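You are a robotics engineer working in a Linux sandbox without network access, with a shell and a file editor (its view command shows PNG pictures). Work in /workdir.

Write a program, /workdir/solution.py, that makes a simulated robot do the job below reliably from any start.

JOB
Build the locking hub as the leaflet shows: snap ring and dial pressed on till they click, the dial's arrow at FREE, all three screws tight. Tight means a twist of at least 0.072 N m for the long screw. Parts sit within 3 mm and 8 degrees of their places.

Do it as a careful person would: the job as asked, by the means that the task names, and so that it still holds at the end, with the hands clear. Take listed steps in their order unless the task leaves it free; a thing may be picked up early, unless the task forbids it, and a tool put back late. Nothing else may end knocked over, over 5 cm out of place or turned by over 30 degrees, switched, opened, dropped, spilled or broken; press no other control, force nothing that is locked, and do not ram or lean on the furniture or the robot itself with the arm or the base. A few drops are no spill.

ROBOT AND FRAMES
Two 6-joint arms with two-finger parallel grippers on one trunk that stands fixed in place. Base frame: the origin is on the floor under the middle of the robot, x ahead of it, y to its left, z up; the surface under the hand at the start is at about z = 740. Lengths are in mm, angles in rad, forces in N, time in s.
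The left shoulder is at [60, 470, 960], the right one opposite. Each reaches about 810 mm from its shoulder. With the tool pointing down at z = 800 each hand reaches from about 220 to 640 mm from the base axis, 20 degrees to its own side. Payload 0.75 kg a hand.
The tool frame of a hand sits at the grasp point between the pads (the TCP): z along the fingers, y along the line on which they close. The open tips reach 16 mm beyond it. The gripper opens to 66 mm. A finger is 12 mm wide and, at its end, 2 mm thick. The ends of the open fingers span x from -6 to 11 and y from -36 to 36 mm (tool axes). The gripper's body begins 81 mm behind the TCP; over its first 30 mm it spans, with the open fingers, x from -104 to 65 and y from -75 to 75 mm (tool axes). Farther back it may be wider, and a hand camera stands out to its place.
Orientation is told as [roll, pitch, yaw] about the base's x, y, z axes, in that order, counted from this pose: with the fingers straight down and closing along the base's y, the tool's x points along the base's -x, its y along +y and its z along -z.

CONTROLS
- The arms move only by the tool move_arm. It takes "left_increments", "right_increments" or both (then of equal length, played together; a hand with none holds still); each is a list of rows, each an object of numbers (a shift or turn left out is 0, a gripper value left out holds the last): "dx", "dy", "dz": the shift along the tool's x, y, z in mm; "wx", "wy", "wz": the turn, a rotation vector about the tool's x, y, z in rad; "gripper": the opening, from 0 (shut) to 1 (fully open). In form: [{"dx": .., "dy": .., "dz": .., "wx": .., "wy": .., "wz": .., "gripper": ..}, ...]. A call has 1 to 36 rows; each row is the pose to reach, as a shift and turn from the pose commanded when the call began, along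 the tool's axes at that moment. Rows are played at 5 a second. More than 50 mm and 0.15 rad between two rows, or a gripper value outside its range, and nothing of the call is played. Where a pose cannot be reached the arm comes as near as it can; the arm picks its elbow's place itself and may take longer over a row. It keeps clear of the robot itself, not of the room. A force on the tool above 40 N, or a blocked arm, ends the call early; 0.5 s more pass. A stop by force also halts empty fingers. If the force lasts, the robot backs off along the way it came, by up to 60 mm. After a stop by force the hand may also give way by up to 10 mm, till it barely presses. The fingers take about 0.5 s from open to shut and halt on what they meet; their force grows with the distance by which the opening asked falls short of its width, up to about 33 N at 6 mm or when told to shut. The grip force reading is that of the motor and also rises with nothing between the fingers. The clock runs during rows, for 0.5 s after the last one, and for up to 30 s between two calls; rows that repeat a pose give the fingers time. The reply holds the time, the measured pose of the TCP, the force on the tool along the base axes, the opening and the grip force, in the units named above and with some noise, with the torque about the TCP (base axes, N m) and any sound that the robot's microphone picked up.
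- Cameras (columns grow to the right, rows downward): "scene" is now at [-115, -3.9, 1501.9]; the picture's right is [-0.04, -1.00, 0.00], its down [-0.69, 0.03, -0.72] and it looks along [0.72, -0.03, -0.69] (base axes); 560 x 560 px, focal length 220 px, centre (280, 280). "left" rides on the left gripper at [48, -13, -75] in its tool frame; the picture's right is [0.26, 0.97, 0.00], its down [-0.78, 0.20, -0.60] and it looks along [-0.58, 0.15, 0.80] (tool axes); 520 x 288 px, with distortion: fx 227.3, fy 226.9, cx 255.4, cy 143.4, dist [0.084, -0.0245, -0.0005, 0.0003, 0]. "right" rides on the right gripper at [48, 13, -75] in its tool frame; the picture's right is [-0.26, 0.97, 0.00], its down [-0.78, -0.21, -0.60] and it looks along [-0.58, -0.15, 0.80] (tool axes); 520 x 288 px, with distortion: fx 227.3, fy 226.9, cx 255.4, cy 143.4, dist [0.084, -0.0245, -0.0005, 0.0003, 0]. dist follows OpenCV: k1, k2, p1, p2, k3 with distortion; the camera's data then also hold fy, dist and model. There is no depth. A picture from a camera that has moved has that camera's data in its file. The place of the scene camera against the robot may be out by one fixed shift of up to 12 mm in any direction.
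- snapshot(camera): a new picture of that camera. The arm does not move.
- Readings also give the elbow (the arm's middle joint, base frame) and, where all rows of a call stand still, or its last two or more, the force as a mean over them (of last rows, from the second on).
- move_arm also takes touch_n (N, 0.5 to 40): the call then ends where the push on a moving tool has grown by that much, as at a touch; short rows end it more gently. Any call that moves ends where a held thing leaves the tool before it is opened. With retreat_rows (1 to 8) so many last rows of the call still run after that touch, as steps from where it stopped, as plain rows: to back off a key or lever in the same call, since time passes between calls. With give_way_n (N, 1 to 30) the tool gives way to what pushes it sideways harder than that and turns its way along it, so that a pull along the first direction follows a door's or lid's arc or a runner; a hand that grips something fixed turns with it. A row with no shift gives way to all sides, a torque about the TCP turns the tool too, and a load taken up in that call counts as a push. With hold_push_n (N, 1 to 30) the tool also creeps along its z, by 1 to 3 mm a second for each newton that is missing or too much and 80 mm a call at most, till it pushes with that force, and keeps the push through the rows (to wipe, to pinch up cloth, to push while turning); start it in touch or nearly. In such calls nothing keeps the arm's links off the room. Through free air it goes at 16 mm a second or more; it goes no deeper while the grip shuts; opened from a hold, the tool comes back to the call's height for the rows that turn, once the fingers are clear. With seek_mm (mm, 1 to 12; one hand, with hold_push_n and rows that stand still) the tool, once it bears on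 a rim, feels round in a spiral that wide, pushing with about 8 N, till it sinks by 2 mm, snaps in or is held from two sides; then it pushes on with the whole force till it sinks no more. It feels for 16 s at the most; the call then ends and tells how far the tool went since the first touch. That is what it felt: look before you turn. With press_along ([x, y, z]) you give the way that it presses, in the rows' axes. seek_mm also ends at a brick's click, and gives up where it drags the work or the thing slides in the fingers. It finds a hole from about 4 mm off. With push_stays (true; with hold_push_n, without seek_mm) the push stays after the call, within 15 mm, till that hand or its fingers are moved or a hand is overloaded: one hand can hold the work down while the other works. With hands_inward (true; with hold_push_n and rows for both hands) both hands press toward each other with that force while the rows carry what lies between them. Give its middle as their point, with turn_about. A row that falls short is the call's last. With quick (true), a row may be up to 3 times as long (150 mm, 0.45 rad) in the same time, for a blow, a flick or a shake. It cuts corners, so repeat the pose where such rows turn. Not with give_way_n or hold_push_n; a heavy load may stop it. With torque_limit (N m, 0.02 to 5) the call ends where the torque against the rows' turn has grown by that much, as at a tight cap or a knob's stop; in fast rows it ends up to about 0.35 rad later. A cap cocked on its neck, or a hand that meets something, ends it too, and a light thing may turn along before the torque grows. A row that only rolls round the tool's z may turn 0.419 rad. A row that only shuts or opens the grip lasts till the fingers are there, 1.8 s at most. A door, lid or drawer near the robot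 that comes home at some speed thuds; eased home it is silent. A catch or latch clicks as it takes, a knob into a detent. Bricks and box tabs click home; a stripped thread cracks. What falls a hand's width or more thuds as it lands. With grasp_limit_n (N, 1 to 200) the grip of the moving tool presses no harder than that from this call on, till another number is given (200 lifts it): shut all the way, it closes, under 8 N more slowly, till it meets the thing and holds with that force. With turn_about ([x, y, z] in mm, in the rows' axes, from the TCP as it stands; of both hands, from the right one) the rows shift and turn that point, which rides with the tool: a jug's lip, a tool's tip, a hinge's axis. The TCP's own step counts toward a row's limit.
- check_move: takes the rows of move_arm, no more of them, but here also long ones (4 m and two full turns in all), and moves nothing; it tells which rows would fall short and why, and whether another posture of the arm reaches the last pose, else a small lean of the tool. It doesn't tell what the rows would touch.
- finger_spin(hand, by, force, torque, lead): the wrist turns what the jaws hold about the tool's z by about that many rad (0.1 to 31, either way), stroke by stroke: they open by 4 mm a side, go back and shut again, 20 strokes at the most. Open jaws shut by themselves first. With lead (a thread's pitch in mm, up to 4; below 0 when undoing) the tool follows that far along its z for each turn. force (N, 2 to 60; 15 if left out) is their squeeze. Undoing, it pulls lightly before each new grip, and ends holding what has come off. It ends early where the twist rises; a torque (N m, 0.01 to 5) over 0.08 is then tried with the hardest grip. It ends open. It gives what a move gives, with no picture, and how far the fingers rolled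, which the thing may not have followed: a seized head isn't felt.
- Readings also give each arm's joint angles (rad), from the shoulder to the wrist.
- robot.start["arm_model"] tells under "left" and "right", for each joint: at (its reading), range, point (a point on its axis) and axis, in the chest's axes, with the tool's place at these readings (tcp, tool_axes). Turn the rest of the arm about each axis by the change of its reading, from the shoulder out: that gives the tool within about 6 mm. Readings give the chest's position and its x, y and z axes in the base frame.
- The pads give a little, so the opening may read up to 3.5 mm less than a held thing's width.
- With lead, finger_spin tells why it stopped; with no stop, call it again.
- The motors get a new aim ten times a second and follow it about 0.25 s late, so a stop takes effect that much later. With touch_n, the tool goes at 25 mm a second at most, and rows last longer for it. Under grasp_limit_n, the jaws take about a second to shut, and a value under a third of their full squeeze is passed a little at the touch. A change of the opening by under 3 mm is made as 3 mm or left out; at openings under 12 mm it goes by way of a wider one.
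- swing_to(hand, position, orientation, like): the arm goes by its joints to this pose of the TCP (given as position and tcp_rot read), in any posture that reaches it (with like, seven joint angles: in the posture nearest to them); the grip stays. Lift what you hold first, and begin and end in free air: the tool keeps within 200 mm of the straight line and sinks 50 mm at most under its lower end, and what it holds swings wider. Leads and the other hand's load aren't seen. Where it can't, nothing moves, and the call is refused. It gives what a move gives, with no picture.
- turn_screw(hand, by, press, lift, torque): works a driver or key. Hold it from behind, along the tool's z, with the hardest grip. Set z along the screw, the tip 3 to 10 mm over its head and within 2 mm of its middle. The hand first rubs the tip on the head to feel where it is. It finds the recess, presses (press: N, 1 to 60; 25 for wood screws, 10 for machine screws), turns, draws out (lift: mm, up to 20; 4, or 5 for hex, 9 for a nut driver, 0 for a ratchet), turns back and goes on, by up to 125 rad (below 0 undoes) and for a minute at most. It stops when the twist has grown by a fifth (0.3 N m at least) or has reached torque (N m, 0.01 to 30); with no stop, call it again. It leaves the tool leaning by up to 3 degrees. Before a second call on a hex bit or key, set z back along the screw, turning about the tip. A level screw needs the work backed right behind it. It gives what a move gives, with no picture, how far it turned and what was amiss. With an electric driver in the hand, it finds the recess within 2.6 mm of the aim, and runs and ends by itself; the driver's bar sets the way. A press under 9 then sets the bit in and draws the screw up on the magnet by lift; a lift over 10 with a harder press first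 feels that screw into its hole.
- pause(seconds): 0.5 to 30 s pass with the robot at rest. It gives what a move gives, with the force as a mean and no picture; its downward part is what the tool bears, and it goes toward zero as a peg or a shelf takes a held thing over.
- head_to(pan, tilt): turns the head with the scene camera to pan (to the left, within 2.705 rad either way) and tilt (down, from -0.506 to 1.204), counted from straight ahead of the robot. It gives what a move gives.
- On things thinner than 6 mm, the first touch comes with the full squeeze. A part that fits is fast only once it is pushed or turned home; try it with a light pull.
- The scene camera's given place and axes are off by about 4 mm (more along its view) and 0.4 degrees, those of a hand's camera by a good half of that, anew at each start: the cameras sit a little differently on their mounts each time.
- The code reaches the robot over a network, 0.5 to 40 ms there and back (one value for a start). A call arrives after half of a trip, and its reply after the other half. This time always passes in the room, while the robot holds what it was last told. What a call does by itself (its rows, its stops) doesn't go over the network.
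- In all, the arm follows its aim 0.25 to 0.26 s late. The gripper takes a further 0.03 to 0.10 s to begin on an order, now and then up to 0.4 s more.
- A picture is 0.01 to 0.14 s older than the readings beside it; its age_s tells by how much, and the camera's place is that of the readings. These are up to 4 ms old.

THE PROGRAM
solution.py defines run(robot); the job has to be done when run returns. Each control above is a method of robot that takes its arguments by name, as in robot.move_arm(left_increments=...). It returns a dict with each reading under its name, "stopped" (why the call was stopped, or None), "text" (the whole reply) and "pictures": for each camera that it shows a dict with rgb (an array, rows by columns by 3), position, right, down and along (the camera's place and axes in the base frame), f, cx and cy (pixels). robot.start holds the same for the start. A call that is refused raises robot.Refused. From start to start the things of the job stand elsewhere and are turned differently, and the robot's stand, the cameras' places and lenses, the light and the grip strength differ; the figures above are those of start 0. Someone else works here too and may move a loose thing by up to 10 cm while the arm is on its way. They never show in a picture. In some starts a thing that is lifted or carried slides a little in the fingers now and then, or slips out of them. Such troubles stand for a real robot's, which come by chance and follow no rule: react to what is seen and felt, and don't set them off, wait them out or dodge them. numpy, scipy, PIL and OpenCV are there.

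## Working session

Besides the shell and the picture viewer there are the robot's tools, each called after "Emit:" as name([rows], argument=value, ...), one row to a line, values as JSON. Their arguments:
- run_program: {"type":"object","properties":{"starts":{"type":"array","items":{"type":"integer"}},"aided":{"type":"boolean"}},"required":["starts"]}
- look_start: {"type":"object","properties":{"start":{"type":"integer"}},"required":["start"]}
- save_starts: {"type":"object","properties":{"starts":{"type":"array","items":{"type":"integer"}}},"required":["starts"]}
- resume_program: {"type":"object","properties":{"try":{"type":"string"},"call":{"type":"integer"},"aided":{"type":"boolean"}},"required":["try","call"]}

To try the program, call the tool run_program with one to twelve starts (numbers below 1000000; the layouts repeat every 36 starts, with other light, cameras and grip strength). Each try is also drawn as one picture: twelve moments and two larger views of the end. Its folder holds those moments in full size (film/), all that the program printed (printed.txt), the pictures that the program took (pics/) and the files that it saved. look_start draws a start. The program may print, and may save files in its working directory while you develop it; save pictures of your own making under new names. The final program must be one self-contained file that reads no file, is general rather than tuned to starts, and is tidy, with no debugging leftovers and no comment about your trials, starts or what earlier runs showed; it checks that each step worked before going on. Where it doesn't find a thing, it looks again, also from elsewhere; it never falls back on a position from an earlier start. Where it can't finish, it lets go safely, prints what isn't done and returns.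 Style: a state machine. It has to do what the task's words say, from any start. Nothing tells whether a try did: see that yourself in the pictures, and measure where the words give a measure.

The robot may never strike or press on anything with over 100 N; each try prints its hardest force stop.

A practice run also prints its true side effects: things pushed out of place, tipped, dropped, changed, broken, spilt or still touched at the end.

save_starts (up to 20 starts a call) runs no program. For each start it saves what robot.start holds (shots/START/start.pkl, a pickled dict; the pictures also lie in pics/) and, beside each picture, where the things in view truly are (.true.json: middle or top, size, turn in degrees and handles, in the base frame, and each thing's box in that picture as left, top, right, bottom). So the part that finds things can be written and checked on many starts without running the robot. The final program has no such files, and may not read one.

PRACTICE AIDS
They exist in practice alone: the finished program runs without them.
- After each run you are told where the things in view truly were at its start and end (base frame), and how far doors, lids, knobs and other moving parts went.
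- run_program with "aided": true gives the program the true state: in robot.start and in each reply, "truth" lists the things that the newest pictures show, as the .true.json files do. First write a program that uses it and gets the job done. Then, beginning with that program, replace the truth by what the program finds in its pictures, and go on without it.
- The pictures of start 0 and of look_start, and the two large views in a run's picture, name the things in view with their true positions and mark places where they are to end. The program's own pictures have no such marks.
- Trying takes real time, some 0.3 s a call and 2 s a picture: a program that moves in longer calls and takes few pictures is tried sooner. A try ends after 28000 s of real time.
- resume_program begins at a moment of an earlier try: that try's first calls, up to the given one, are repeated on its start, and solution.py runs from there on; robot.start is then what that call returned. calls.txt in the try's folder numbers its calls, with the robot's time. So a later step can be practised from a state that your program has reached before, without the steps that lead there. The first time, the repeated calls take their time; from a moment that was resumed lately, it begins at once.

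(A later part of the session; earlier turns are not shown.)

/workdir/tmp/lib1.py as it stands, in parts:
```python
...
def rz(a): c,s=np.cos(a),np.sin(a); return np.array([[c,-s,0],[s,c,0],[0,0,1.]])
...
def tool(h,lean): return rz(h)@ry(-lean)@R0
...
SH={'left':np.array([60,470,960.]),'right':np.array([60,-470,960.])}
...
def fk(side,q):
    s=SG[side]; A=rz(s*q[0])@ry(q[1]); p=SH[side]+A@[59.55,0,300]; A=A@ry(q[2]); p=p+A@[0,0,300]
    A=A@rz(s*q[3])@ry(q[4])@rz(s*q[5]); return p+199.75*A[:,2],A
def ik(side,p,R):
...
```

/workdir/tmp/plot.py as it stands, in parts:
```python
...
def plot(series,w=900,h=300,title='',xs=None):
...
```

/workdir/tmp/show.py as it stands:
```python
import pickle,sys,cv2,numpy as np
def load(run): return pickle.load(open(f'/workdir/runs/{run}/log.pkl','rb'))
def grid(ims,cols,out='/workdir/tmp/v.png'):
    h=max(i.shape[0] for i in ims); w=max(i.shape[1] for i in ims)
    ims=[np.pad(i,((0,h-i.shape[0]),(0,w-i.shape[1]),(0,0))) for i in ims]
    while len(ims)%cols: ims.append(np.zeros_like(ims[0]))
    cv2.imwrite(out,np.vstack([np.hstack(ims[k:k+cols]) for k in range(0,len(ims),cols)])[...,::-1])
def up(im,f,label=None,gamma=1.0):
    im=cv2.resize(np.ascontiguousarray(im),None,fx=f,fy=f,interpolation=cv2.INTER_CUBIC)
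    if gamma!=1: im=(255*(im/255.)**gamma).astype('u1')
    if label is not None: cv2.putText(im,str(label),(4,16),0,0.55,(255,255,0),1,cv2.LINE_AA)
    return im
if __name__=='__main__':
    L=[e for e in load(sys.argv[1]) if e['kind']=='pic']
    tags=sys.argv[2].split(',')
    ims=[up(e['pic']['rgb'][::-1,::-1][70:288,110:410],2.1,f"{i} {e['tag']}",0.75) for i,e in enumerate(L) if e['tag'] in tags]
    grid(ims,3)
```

View /workdir/tmp/v.png

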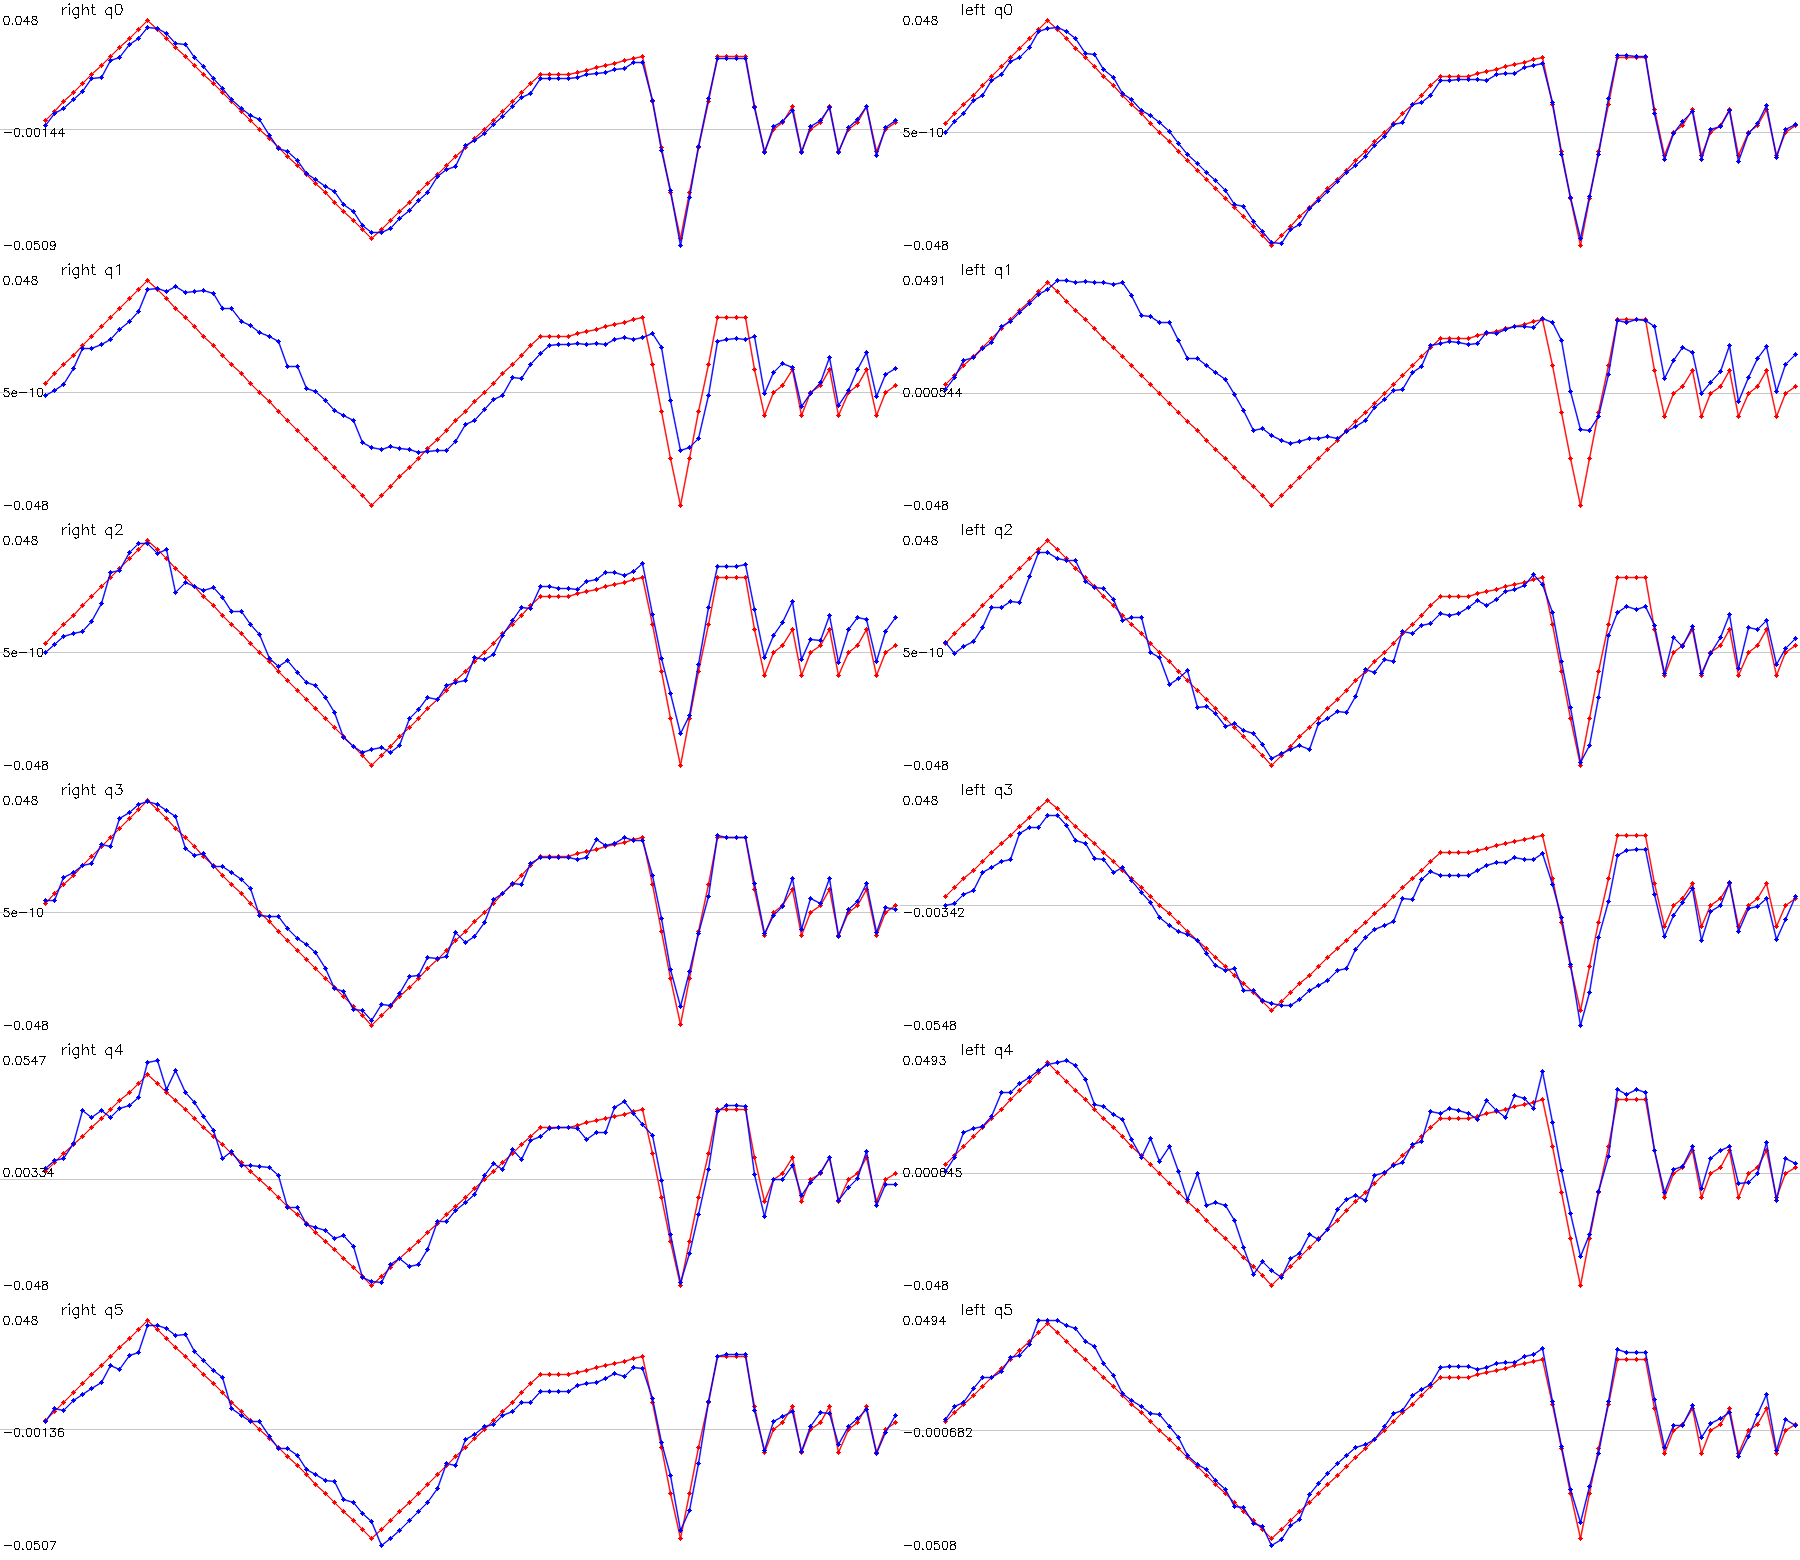

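```bash
cd /workdir; python3 - <<'E'
import sys; sys.path.insert(0,'tmp')
from show import *; from plot import plot
from lib1 import *
import glob
o=pickle.load(open(sorted(glob.glob('runs/*/fric.pkl'))[-1],'rb'))
ims=[]
for s in o:
    p=np.array([470,0,900.]); d=p[:2]-SH[s][:2]; h=np.arctan2(d[1],d[0]); q0=ik(s,p,tool(h,.4))
    C=np.array([fk(s,q0+r[:6])[0] for r in o[s]]); M=np.array([fk(s,q0+r[6:12])[0] for r in o[s]])
    E=(M-C)@rz(h); F=o[s][:,12:15]@rz(h)
    ims+=[plot(E.T,h=400,title=s+' err radial(r) tang(b) z(g)'),plot(F.T,h=400,title='force')]
    print(np.diff(o[s][:,15])[:10])
grid(ims,2)
E
```

```text
[0.8 0.7 0.8 0.7 0.7 0.7 0.7 0.7 0.9 0.7]
[0.7 0.7 0.7 0.7 0.8 0.7 0.8 0.7 0.7 0.7]
```

View /workdir/tmp/v.png

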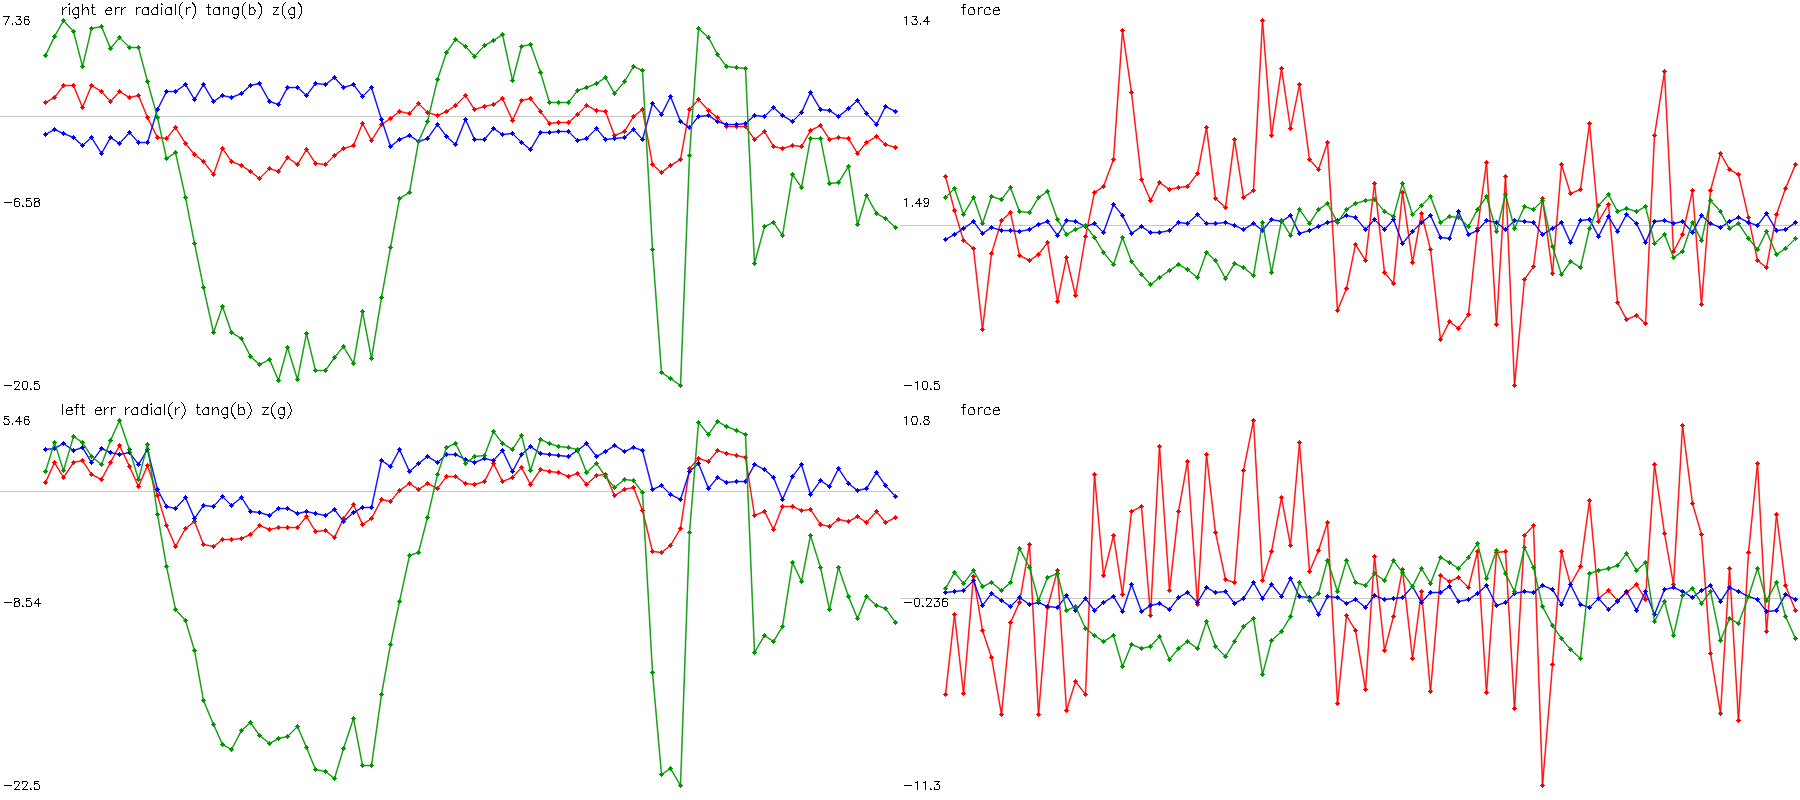

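```bash
cd /workdir; ls; ls src tmp runs; cat src/a_math.py
```

```text
pics
runs
shots
solution.py
src
start0
tmp
runs:
002_start1
003_start0
004_start16
004_start2
005_start2
007_start12
008_start12
008_start48
008_start8
009_start12
009_start8
010_start8

src:
a_math.py

tmp:
ba.py
base.pkl
base1.py
base2.pkl
base2.py
e1.py
e2.py
e3.py
e4.py
e5.py
e6.py
fing.pkl
fing.py
fing2.py
fing3.py
fing4.py
kin1.py
lib0.py
lib1.py
mont.png
mont.py
ortho.py
plot.py
rect.py
s2.py
show.py
v.png
vis0.py
import itertools

import cv2
import numpy as np
from scipy import ndimage
from scipy.spatial.transform import Rotation

UP = np.array([0.0, 0.0, 1.0])
TABLE = 740.0


# ---------------------------------------------------------------- geometry

def rot_x(a):
    c, s = np.cos(a), np.sin(a)
    return np.array([[1.0, 0, 0], [0, c, -s], [0, s, c]])


def rot_y(a):
    c, s = np.cos(a), np.sin(a)
    return np.array([[c, 0, s], [0, 1.0, 0], [-s, 0, c]])


def rot_z(a):
    c, s = np.cos(a), np.sin(a)
    return np.array([[c, -s, 0], [s, c, 0], [0, 0, 1.0]])


def rot_exp(w):
    return cv2.Rodrigues(np.asarray(w, float))[0]


def rot_log(R):
    return Rotation.from_matrix(R).as_rotvec()


def pose(p=(0, 0, 0), R=None):
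    T = np.eye(4)
    T[:3, 3] = p
    if R is not None:
        T[:3, :3] = R
    return T


def inv(T):
    return pose(-T[:3, :3].T @ T[:3, 3], T[:3, :3].T)


def apply(T, P):
    return np.asarray(P, float) @ T[:3, :3].T + T[:3, 3]


def shifted(T, d):
    return pose(T[:3, 3] + d, T[:3, :3])


def twist(x):
    """The small motion given by a shift and a rotation vector."""
    return pose(x[:3], rot_exp(x[3:]))


def untwist(T):
    return np.r_[T[:3, 3], rot_log(T[:3, :3])]


def wrap(a, period=2 * np.pi):
    return (a + period / 2) % period - period / 2


def unit(v):
    return v / np.maximum(np.linalg.norm(v, axis=-1, keepdims=True), 1e-9)


def norm(v):
    return float(np.linalg.norm(v))


def polar(r, angle, z=0.0):
    return np.array([r * np.cos(angle), r * np.sin(angle), z])


def yaw_of(T):
    return float(np.arctan2(T[1, 0] - T[0, 1], T[0, 0] + T[1, 1]))


def tilt_of(T):
    return float(np.arccos(np.clip(T[2, 2], -1, 1)))


def turn_between(a, b):
    """The shortest rotation that takes direction a to direction b."""
    axis = np.cross(a, b)
    return rot_exp(unit(axis) * np.arctan2(norm(axis), a @ b))
```

```bash
cd /workdir; cat tmp/lib1.py; cat tmp/vis0.py
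```

```text
import numpy as np, cv2, pickle
from scipy.spatial.transform import Rotation as Rot
np.set_printoptions(precision=2,suppress=True,linewidth=170)
R0=np.diag([-1.,1.,-1.])
def rz(a): c,s=np.cos(a),np.sin(a); return np.array([[c,-s,0],[s,c,0],[0,0,1.]])
def ry(a): c,s=np.cos(a),np.sin(a); return np.array([[c,0,s],[0,1.,0],[-s,0,c]])
def rx(a): c,s=np.cos(a),np.sin(a); return np.array([[1.,0,0],[0,c,-s],[0,s,c]])
def rpy2R(rpy): return rz(rpy[2])@ry(rpy[1])@rx(rpy[0])@R0
def tool(h,lean): return rz(h)@ry(-lean)@R0
def wrap(a): return (a+np.pi)%(2*np.pi)-np.pi
SH={'left':np.array([60,470,960.]),'right':np.array([60,-470,960.])}
SG={'left':-1.,'right':1.}
LU=np.hypot(59.55,300); AU=np.arctan2(59.55,300)
LO=np.array([-3.054,-1.815,0.035,-3.054,-1.8326,-3.054]); HI=np.array([3.054,1.2217,3.1067,3.054,2.199,3.054])
def fk(side,q):
    s=SG[side]; A=rz(s*q[0])@ry(q[1]); p=SH[side]+A@[59.55,0,300]; A=A@ry(q[2]); p=p+A@[0,0,300]
    A=A@rz(s*q[3])@ry(q[4])@rz(s*q[5]); return p+199.75*A[:,2],A
def ik(side,p,R):
    s=SG[side]; w=p-199.75*R[:,2]-SH[side]; d=np.linalg.norm(w)
    if d>605: return None
    az=np.arctan2(w[1],w[0]); el=np.arctan2(np.hypot(w[0],w[1]),w[2])
    a=np.arccos((LU**2+d*d-300**2)/(2*LU*d)); b=np.arccos((d*d-LU**2-300**2)/(2*LU*300))
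    q1=el-a-AU; q2=b+AU
    M=(rz(az)@ry(q1+q2)).T@R
    q=np.array([s*az,q1,q2,s*np.arctan2(M[1,2],M[0,2]),np.arccos(np.clip(M[2,2],-1,1)),s*np.arctan2(M[2,1],-M[2,0])])
    return q if (q>LO).all() and (q<HI).all() else None
LOG=[]
class Arm:
    def __init__(s,robot,side):
        s.r=robot; s.side=side; s.last=robot.start
        s.p,s.R=s.meas()
    def meas(s):
        return np.array(s.last[s.side+'_position'],float), rpy2R(s.last[s.side+'_tcp_rot'])
    def q(s): return np.delete(np.array(s.last[s.side+'_joint angles']),2)
    def play(s,poses,grip=None,**kw):
        rows=[]
        for p,R in poses:
            row=dict(zip(['dx','dy','dz','wx','wy','wz'],[float(v) for v in np.r_[s.R.T@(p-s.p),Rot.from_matrix(s.R.T@R).as_rotvec()]]))
            if grip is not None: row['gripper']=grip
            rows.append(row)
        s.last=s.r.move_arm(**{s.side+'_increments':rows},**kw)
        s.p,s.R=poses[-1]
        LOG.append(dict(kind='move',side=s.side,p=s.p,R=s.R,qc=ik(s.side,s.p,s.R),reply={k:v for k,v in s.last.items() if k not in('pictures',)}))
        if s.last['stopped']: print('STOP',s.last['stopped']); s.p,s.R=s.meas()
        return s.last
    def go(s,p,R=None,grip=None,step=40,hold=1,**kw):
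        p=np.array(p,float); R=s.R if R is None else R
        q1=ik(s.side,p,R); q0=ik(s.side,s.p,s.R)
        assert q1 is not None,(p,R)
        d=p-s.p; w=Rot.from_matrix(s.R.T@R).as_rotvec()
        n=int(max(1,np.ceil(np.linalg.norm(d)/step),np.ceil(np.linalg.norm(w)/0.11)))
        if n>3 and q0 is not None:
            n=max(n,int(np.ceil(abs(q1-q0).max()/0.06)))
            poses=[fk(s.side,q0+(q1-q0)*k/n) for k in range(1,n+1)]
        else:
            poses=[(s.p+d*k/n,s.R@Rot.from_rotvec(w*k/n).as_matrix()) for k in range(1,n+1)]
        poses+=[poses[-1]]*hold
        while len(poses)>30:
            s.play(poses[:20],grip,**kw); poses=poses[20:]
        return s.play(poses,grip,**kw)
    def snap(s,tag=''):
        r=s.r.snapshot(camera=s.side)
        LOG.append(dict(kind='pic',side=s.side,tag=tag,pic=r['pictures'][s.side],truth=r.get('truth'),q=s.q(),meas=s.meas(),width=s.last[s.side+'_gripper_width']))
        return r
    def heading(s,p): d=np.array(p)[:2]-SH[s.side][:2]; return np.arctan2(d[1],d[0])
    def minlean(s,p,h,lim=585):
        for l in np.arange(0,1.2,0.02):
            if np.linalg.norm(p-199.75*tool(h,l)[:,2]-SH[s.side])<lim: return l
def save(): pickle.dump(LOG,open('log.pkl','wb'))
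exec(open('/workdir/src/a_math.py').read())
class Picture:
    def __init__(self, data):
        self.rgb = data["rgb"].astype(np.float32)
        self.gray = self.rgb.mean(2)
        u, _, vt = np.linalg.svd(np.column_stack([data["right"], data["down"], data["along"]]))
        self.read = pose(data["position"], u @ vt)
        self.focal = np.array([data["f"], data.get("fy", data["f"])])
        self.centre = np.array([data["cx"], data["cy"]])
        self.dist = np.asarray(data.get("dist", np.zeros(5)), float)
        self.blocked = np.zeros(self.gray.shape, bool)
    def pixels(self, P):
        z = np.maximum(P[..., 2], 1.0)
        x, y = np.clip(P[..., 0] / z, -1.6, 1.6), np.clip(P[..., 1] / z, -1.2, 1.2)
        k1, k2, p1, p2, k3 = self.dist
        r = x * x + y * y
        g = 1 + r * (k1 + r * (k2 + r * k3))
        xy = np.stack([x * g + 2 * p1 * x * y + p2 * (r + 2 * x * x), y * g + p1 * (r + 2 * y * y) + 2 * p2 * x * y], -1)
        return xy * self.focal + self.centre
    def rays(self,uv):
        K=np.array([[self.focal[0],0,self.centre[0]],[0,self.focal[1],self.centre[1]],[0,0,1]])
        xy=cv2.undistortPoints(np.asarray(uv,float).reshape(-1,1,2),K,self.dist).reshape(-1,2)
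        return np.c_[xy,np.ones(len(xy))]
def sample(img,uv):
    return ndimage.map_coordinates(img,[uv[...,1],uv[...,0]],order=1,mode='nearest')
def circle(r,z,sign,c=(0,0),n=None,ph=0.0):
    n=n or int(max(14,r*2.2)); a=np.arange(n)*2*np.pi/n+ph
    o=np.c_[np.cos(a),np.sin(a),0*a]
    return np.c_[o*r+[c[0],c[1],z],np.cross(UP,o),o,np.full(n,sign)]
def segment(a,b,out,sign,n):
    a,b=np.array(a,float),np.array(b,float); t=(np.arange(n)+.5)[:,None]/n
    return np.c_[a+t*(b-a),np.tile(unit(b-a),(n,1)),np.tile(out,(n,1)),np.full(n,sign)]
def polygon(pts,z,sign,step=3.0):
    E=[]
    for a,b in zip(pts,np.roll(pts,-1,0)):
        d=np.r_[b-a,0]; E.append(segment([*a,z],[*b,z],unit(np.cross(d,UP)),sign,max(2,int(norm(d)/step))))
    return np.vstack(E)
def hidden(P,eye,solids):
    d=unit(eye-P); Q=P[:,None]+d[:,None]*np.arange(1.0,70,1.5)[None,:,None]
    h=np.zeros(Q.shape[:2],bool)
    for (cx,cy,ro,ri,z0,z1) in solids:
        r=np.hypot(Q[...,0]-cx,Q[...,1]-cy); h|=(r<ro)&(r>=ri)&(Q[...,2]>z0)&(Q[...,2]<z1)
    return h.any(1)
def search(pic,T,E,reach,img=None,minc=4):
    img=pic.gray if img is None else img
    Pc=apply(T,E[:,:3]); uv=pic.pixels(Pc); R=T[:3,:3]
    t=unit(pic.pixels(Pc+0.1*E[:,3:6]@R.T)-uv); n=np.c_[t[:,1],-t[:,0]]
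    n*=np.where(((pic.pixels(Pc+0.1*E[:,6:9]@R.T)-uv)*n).sum(1)<0,-1,1)[:,None]
    s=np.arange(-reach-1,reach+1.01,0.5)
    G=uv[:,None]+s[None,:,None]*n[:,None]
    prof=sum(sample(img,G+k*t[:,None]) for k in (-0.7,0,0.7))/3
    g=ndimage.gaussian_filter1d(prof,1.2,axis=1,order=1,mode='nearest')*2
    g=np.where(E[:,9:10]==0,abs(g),g*E[:,9:10])
    peak=(g[:,1:-1]>=g[:,:-2])&(g[:,1:-1]>g[:,2:])
    sc=np.where(peak,g[:,1:-1]*np.exp(-0.5*(s[1:-1]/(reach*0.8))**2),0)
    k=sc.argmax(1)+1; i=np.arange(len(k))
    a,b,c=g[i,k-1],g[i,k],g[i,k+1]
    off=s[k]+0.25*(a-c)/np.minimum(a-2*b+c,-1e-6)
    H,W=img.shape
    inside=(uv[:,0]>3)&(uv[:,0]<W-4)&(uv[:,1]>3)&(uv[:,1]<H-4)&(Pc[:,2]>10)
    ui=np.clip(np.round(uv).astype(int),0,[W-1,H-1])
    inside&=~pic.blocked[ui[:,1],ui[:,0]]
    ok=inside&(sc.max(1)>0)&(b>minc)
    return uv,n,np.where(ok,off,0),b,ok,inside
def fit(pic,T,model,reaches=(12,8,5,3,2,2),sig=(20,20,20,.1,.1,.1),img=None):
    T0=T.copy(); W0=np.diag(1/np.array(sig,float)**2)
    for reach in reaches:
        eye=inv(T)[:3,3]; E,solids=model(eye); E=E[~hidden(E[:,:3],eye,solids)]
        uv,n,off,b,ok,inside=search(pic,T,E,reach,img)
        P=E[ok,:3]; tgt=(uv+n*off[:,None])[ok]; nn=n[ok]; wc=np.minimum(b[ok]/15,1)
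        for it in range(5):
            Pc=apply(T,P); r=((tgt-pic.pixels(Pc))*nn).sum(1)
            gpc=np.c_[nn*pic.focal/Pc[:,2:],-(nn*pic.focal*Pc[:,:2]).sum(1)/Pc[:,2]**2]@T[:3,:3]
            J=np.c_[gpc,np.cross(P,gpc)]
            sc=max(0.35,reach*0.25*0.8**it); w=wc/(1+(r/sc)**2)**2/0.5**2
            H=J.T@(J*w[:,None])+W0
            T=T@twist(np.linalg.solve(H,J.T@(w*r)-W0@untwist(inv(T0)@T)))
    return dict(T=T,cov=np.linalg.inv(H),score=(abs(r)<0.8).sum()/max(inside.sum(),1),n=int(inside.sum()),P=P,tgt=tgt,nn=nn,r=r,E=E[inside],wc=wc)
def draw(pic,T,E,f=3,crop=None,extra=None,gamma=0.8):
    im=cv2.resize((255*(pic.rgb/255)**gamma).astype('u1'),None,fx=f,fy=f,interpolation=cv2.INTER_CUBIC)
    uv=pic.pixels(apply(T,E[:,:3]))
    for u,v in (uv+.5)*f-.5: cv2.circle(im,(int(round(u)),int(round(v))),1,(255,0,0),-1)
    if crop:
        c=(np.median(uv,0)*f).astype(int); x0=int(np.clip(c[0]-crop//2,0,im.shape[1]-crop)); y0=int(np.clip(c[1]-crop//2,0,im.shape[0]-crop))
        im=im[y0:y0+crop,x0:x0+crop]
    return im[::-1,::-1].copy()
def mount0(side):
    s=1 if side=='right' else -1
    al=unit(np.array([-0.577,-0.1535*s,0.802])); rt=unit(np.array([-0.2565*s,0.9665,0])); rt=unit(rt-al*(rt@al))
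    return pose([47.7,12.6*s,-74.8],np.column_stack([rt,np.cross(al,rt),al]))
NEAR,FAR,FB,OB=np.array([8.31,.75,18.18]),np.array([-1.52,.3,17.0]),np.array([-23.58,6.3,-45]),np.array([17.12,19.07,-25])
def finger_edges(w):
    E=[]
    for s in (1,-1):
        m=lambda p: (np.array(p)+[0,w/2,0])*[1,s,1]
        E+=[segment(m(NEAR*.85+FAR*.15),m(FAR*.85+NEAR*.15),[0,-s,1],1,8),segment(m(FAR*.97+FB*.03),m(FB),[-1,-s,0],1,25),segment(m(NEAR*.95+OB*.05),m(OB),[1,0,0.3],1,25)]
    return np.vstack(E)
def fit_mount(pic,side,w):
    E=finger_edges(w); img=60*np.log(pic.gray+25)
    f=max((fit(pic,inv(mount0(side)@twist(np.r_[dx,0,0,0])),lambda eye:(E,[]),reaches=(8,5,3,2),sig=(3,3,3,.003,.003,.003),img=img) for dx in [(0,0,0),(2,0,0),(-2,0,0),(0,2,0),(0,-2,0)]),key=lambda f:(f['wc']/(1+f['r']**2)).sum())
    return inv(f['T']),f
HULLS=[np.array([NEAR,FAR,FB,OB,[-34,9,-75],[20.5,26,-42],[18,7,-36],[20,34,-70]]),np.array([[18,7,-36],[25,8,-46],[28,9,-56],[27,10,-66],[18,26,-36],[25,26,-46],[28,27,-56],[27,28,-66],[0,10,-75],[0,30,-75]])]
def block(pic,M,w,pad=4):
    m=np.zeros(pic.gray.shape,np.uint8)
    for H in HULLS:
        for s in (1,-1):
            V=(H+[0,w/2,0])*[1,s,1]; V=np.vstack([a+(b-a)*t for a,b in itertools.combinations(V,2) for t in (0,.25,.5,.75,1)])
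            cv2.fillConvexPoly(m,cv2.convexHull(np.round(pic.pixels(apply(inv(M),V))).astype(np.int32)),1)
    pic.blocked=cv2.dilate(m,cv2.getStructuringElement(cv2.MORPH_ELLIPSE,(2*pad+1,2*pad+1)))>0
```

View /workdir/start0/pics/000_scene.png

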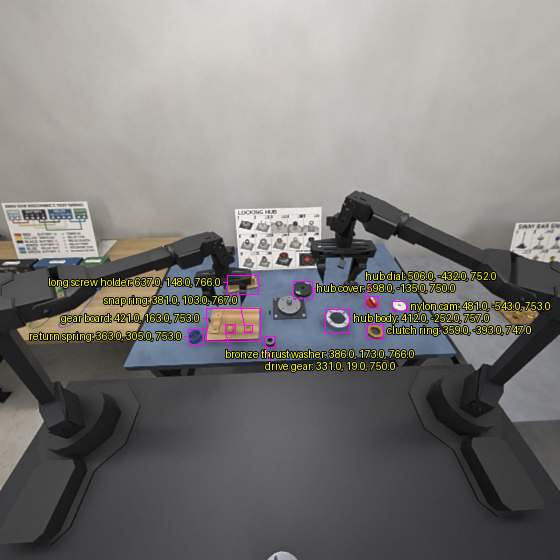

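```bash
cd /workdir; cat tmp/show.py tmp/s2.py tmp/kin1.py tmp/base2.py tmp/ba.py; ls runs/*; ls pics
```

```text
import pickle,sys,cv2,numpy as np
def load(run): return pickle.load(open(f'/workdir/runs/{run}/log.pkl','rb'))
def grid(ims,cols,out='/workdir/tmp/v.png'):
    h=max(i.shape[0] for i in ims); w=max(i.shape[1] for i in ims)
    ims=[np.pad(i,((0,h-i.shape[0]),(0,w-i.shape[1]),(0,0))) for i in ims]
    while len(ims)%cols: ims.append(np.zeros_like(ims[0]))
    cv2.imwrite(out,np.vstack([np.hstack(ims[k:k+cols]) for k in range(0,len(ims),cols)])[...,::-1])
def up(im,f,label=None,gamma=1.0):
    im=cv2.resize(np.ascontiguousarray(im),None,fx=f,fy=f,interpolation=cv2.INTER_CUBIC)
    if gamma!=1: im=(255*(im/255.)**gamma).astype('u1')
    if label is not None: cv2.putText(im,str(label),(4,16),0,0.55,(255,255,0),1,cv2.LINE_AA)
    return im
if __name__=='__main__':
    L=[e for e in load(sys.argv[1]) if e['kind']=='pic']
    tags=sys.argv[2].split(',')
    ims=[up(e['pic']['rgb'][::-1,::-1][70:288,110:410],2.1,f"{i} {e['tag']}",0.75) for i,e in enumerate(L) if e['tag'] in tags]
    grid(ims,3)
import sys; sys.path.insert(0,'tmp')
from show import *
L=[e for e in load(sys.argv[1]) if e['kind']=='pic']
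idx=[int(x) for x in sys.argv[2].split(',')]
grid([up(L[i]['pic']['rgb'][::-1,::-1][70:288,110:410],2.1,f"{i} {L[i]['tag']}",0.7) for i in idx],3)
print([(i,e['tag']) for i,e in enumerate(L)][::5])
import sys; sys.path.insert(0,'/workdir/tmp')
from show import *
exec(open('/workdir/tmp/vis0.py').read())
import lib1
from scipy.optimize import least_squares
np.set_printoptions(precision=2,suppress=True,linewidth=190)
D,data=pickle.load(open('tmp/base2.pkl','rb'))
def frames(side,q):
    s=lib1.SG[side]; A=rot_z(s*q[0]); o=lib1.SH[side]; F=[(o,UP*s),(o,A[:,1])]
    A=A@rot_y(q[1]); e=o+A@[59.55,0,300]; F.append((e,A[:,1])); A=A@rot_y(q[2]); w=e+A@[0,0,300]; F.append((w,s*A[:,2]))
    A=A@rot_z(s*q[3]); F.append((w,A[:,1])); A=A@rot_y(q[4]); F.append((w,s*A[:,2])); A=A@rot_z(s*q[5])
    return F,pose(w+199.75*A[:,2],A),(o,e,w)
def grav(side,q):
    F,T,(o,e,w)=frames(side,q); ms=[(0.8,(o+e)/2+(e-o)*.2,1),(0.75,e+(w-e)*.5,2),(0.8,w+T[:3,2]*100,5)]
    return np.array([sum(np.cross(c-p,[0,0,-9.81*m])@a for m,c,k in ms if j<=k)/1000 for j,(p,a) in enumerate(F)])
if __name__=='__main__':
  Lg=load('008_start8'); 
  prev={}
  k=0
  for e in Lg:
    if e['kind']=='move': prev[e['side']]=e
    if e['kind']=='pic' and e['tag'].startswith('ba'):
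        data[k]['qc']=prev[e['side']]['qc']; k+=1
  for sel in (data[:34],data[34:68]):
    side=sel[0]['e']['side']
    for d in sel: d['q']=lib1.ik(side,*d['e']['meas']); d['g']=grav(side,d['q']); d['s']=np.sign(d['qc']-d['q'])
    for name,mask in (('offs',(1,0,0,0)),('offs+grav',(1,1,0,0)),('+back',(1,1,1,0)),('+mount',(1,1,1,1))):
        def res(x,raw=False):
            r=[]
            for d in sel:
                dq=x[:6]*.01+mask[1]*x[6:12]*.01*d['g']+mask[2]*x[12:18]*.01*d['s']
                Tm=d['T'].copy(); Tm[:3,3]*=1+x[27]*.01
                W=frames(side,d['q']+dq)[1]@d['M']@twist(mask[3]*x[18:24]*[1,1,1,.01,.01,.01])@Tm
                r.append(untwist(inv(pose([x[24],x[25],x[28]],rot_z(x[26]*.01)))@W)*[1,1,1,57,57,57])
            r=np.array(r)
            if raw: return r
            return np.r_[(r/[.4,.4,.4,.15,.15,.15]).ravel(),x[:6]/3,x[6:12]/3,x[12:18]/1,x[18:21]/2,x[21:24]/.5,x[26]/1,(x[28]-770)/10]
        x0=np.zeros(29); x0[24:26]=450,30; x0[28]=770
        o=least_squares(res,x0,loss='soft_l1'); x=o.x
        print(side,name,'rms',res(x,True).std(0),'\n  off(crad)',x[:6],'comp',x[6:12],'back',x[12:18],'\n  mount',x[18:24],'base',x[24:])
    print('cmd-q (crad)'); Q=np.array([np.r_[(d['qc']-d['q'])*100,d['g']] for d in sel]); print(Q[:14])
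exec(open('/workdir/tmp/base1.py').read().split("if __name__")[0]); exec(open('/workdir/tmp/ba.py').read())
data=pickle.load(open('tmp/base.pkl','rb'))
def build(DD,eye):
    E=model(DD); plate=abs(E[:,2]-DD['pz'])<1e-6
    return E,~(plate&(((eye-E[:,:3])*E[:,6:9]).sum(1)>0))&~hidden(E[:,:3],eye,SOL)
import functools
_h=hidden; cache={}
def hidden(P,eye,s):
    k=tuple(eye)
    if k not in cache: cache[k]=_h(P,eye,s)
    return cache[k]
free=[k for k in D if k!='R']
adjust(data,D,build,free,rounds=(5,4,3,2,2))
for sel in (data[:34],data[34:68],data[68:]): adjust(sel,dict(D),build,free,rounds=(2,))
adjust(data,D,build,free,rounds=(2,))
pickle.dump((D,data),open('tmp/base2.pkl','wb'))
for d in data[:34]:
    W=d['C']@d['T']; print(d['e']['tag'],round(d['score'],2),W[:3,3].round(1),np.degrees(rot_log(W[:3,:3])).round(2),'sd',np.sqrt(np.diag(d['cov']))[[0,3]]*[1,57])
def adjust(data,D,build,free,rounds=(4,3,2,2,2),img=None,lens=False,posesig=None,verbose=True):
    """data: dicts with pic,T. build(D,eye)->(E,keep). Schur-complement GN on dims."""
    for reach in rounds:
        obs=[]
        for d in data:
            eye=inv(d['T'])[:3,3]; E,keep=build(D,eye)
            uv,n,off,b,ok,ins=search(d['pic'],d['T'],E,reach,None if img is None else img(d['pic']))
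            obs.append((eye,uv+n*off[:,None],n,ok&keep,np.minimum(b/15,1),ins&keep))
        for it in range(4):
            A=np.eye(len(free))*1e-3; g=np.zeros(len(free)); st=[]; allr=[]
            for d,(eye,tg,n,ok,wc,ins) in zip(data,obs):
                pic=d['pic']; T=d['T']
                f=lambda DD,TT: ((tg-pic.pixels(apply(TT,build(DD,eye)[0][:,:3])))*n).sum(1)[ok]
                r=f(D,T); P=build(D,eye)[0][:,:3]
                Jp=np.array([(r-((tg-pic.pixels(apply(T@twist(np.eye(6)[k]*1e-4),P)))*n).sum(1)[ok])/1e-4 for k in range(6)]).T
                Jd=np.array([(r-f({**D,k:D[k]+1e-4},T))/1e-4 for k in free]).T.reshape(len(r),len(free))
                w=wc[ok]/(1+(r/max(.5,reach*.25))**2)**2/.25
                W0=np.diag(1/np.array(posesig if posesig is not None else [50,50,50,.3,.3,.3])**2); x0=untwist(inv(d.get('T0',T))@T)
                Hp=Jp.T@(Jp*w[:,None])+W0; B=Jp.T@(Jd*w[:,None]); gp=Jp.T@(w*r)-W0@x0
                A+=Jd.T@(Jd*w[:,None])-B.T@np.linalg.solve(Hp,B); g+=Jd.T@(w*r)-B.T@np.linalg.solve(Hp,gp); st.append((Hp,B,gp)); allr.append(r)
                d['score']=(abs(r)<0.8).sum()/max(1,ins.sum()); d['cov']=np.linalg.inv(Hp)
            x=np.linalg.solve(A,g)
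            for k,v in zip(free,x): D[k]+=v
            for d,(Hp,B,gp) in zip(data,st): d['T']=d['T']@twist(np.linalg.solve(Hp,gp-B@x))
    if verbose: print({k:round(float(D[k]),3) for k in free},'med res',np.median(abs(np.concatenate(allr))).round(3),'score',np.mean([d['score'] for d in data]).round(2))
    return D
runs/002_start1:
pics

runs/003_start0:
calls.txt
film
film.png
pics
printed.txt
solution.py

runs/004_start16:
calls.txt
film
film.png
pics
printed.txt
solution.py

runs/004_start2:
calls.txt
film
film.png
pics
printed.txt
solution.py

runs/005_start2:
calls.txt
film
film.png
pics
printed.txt
solution.py

runs/007_start12:
calls.txt
film
film.png
log.pkl
pics
printed.txt
solution.py

runs/008_start12:
calls.txt
film
film.png
pics
printed.txt
solution.py

runs/008_start48:
calls.txt
film
film.png
pics
printed.txt
solution.py

runs/008_start8:
calls.txt
film
film.png
log.pkl
pics
printed.txt
solution.py

runs/009_start12:
calls.txt
film
film.png
pics
printed.txt
solution.py

runs/009_start8:
calls.txt
film
film.png
pics
printed.txt
solution.py

runs/010_start8:
calls.txt
film
film.png
fric.pkl
pics
printed.txt
solution.py
```

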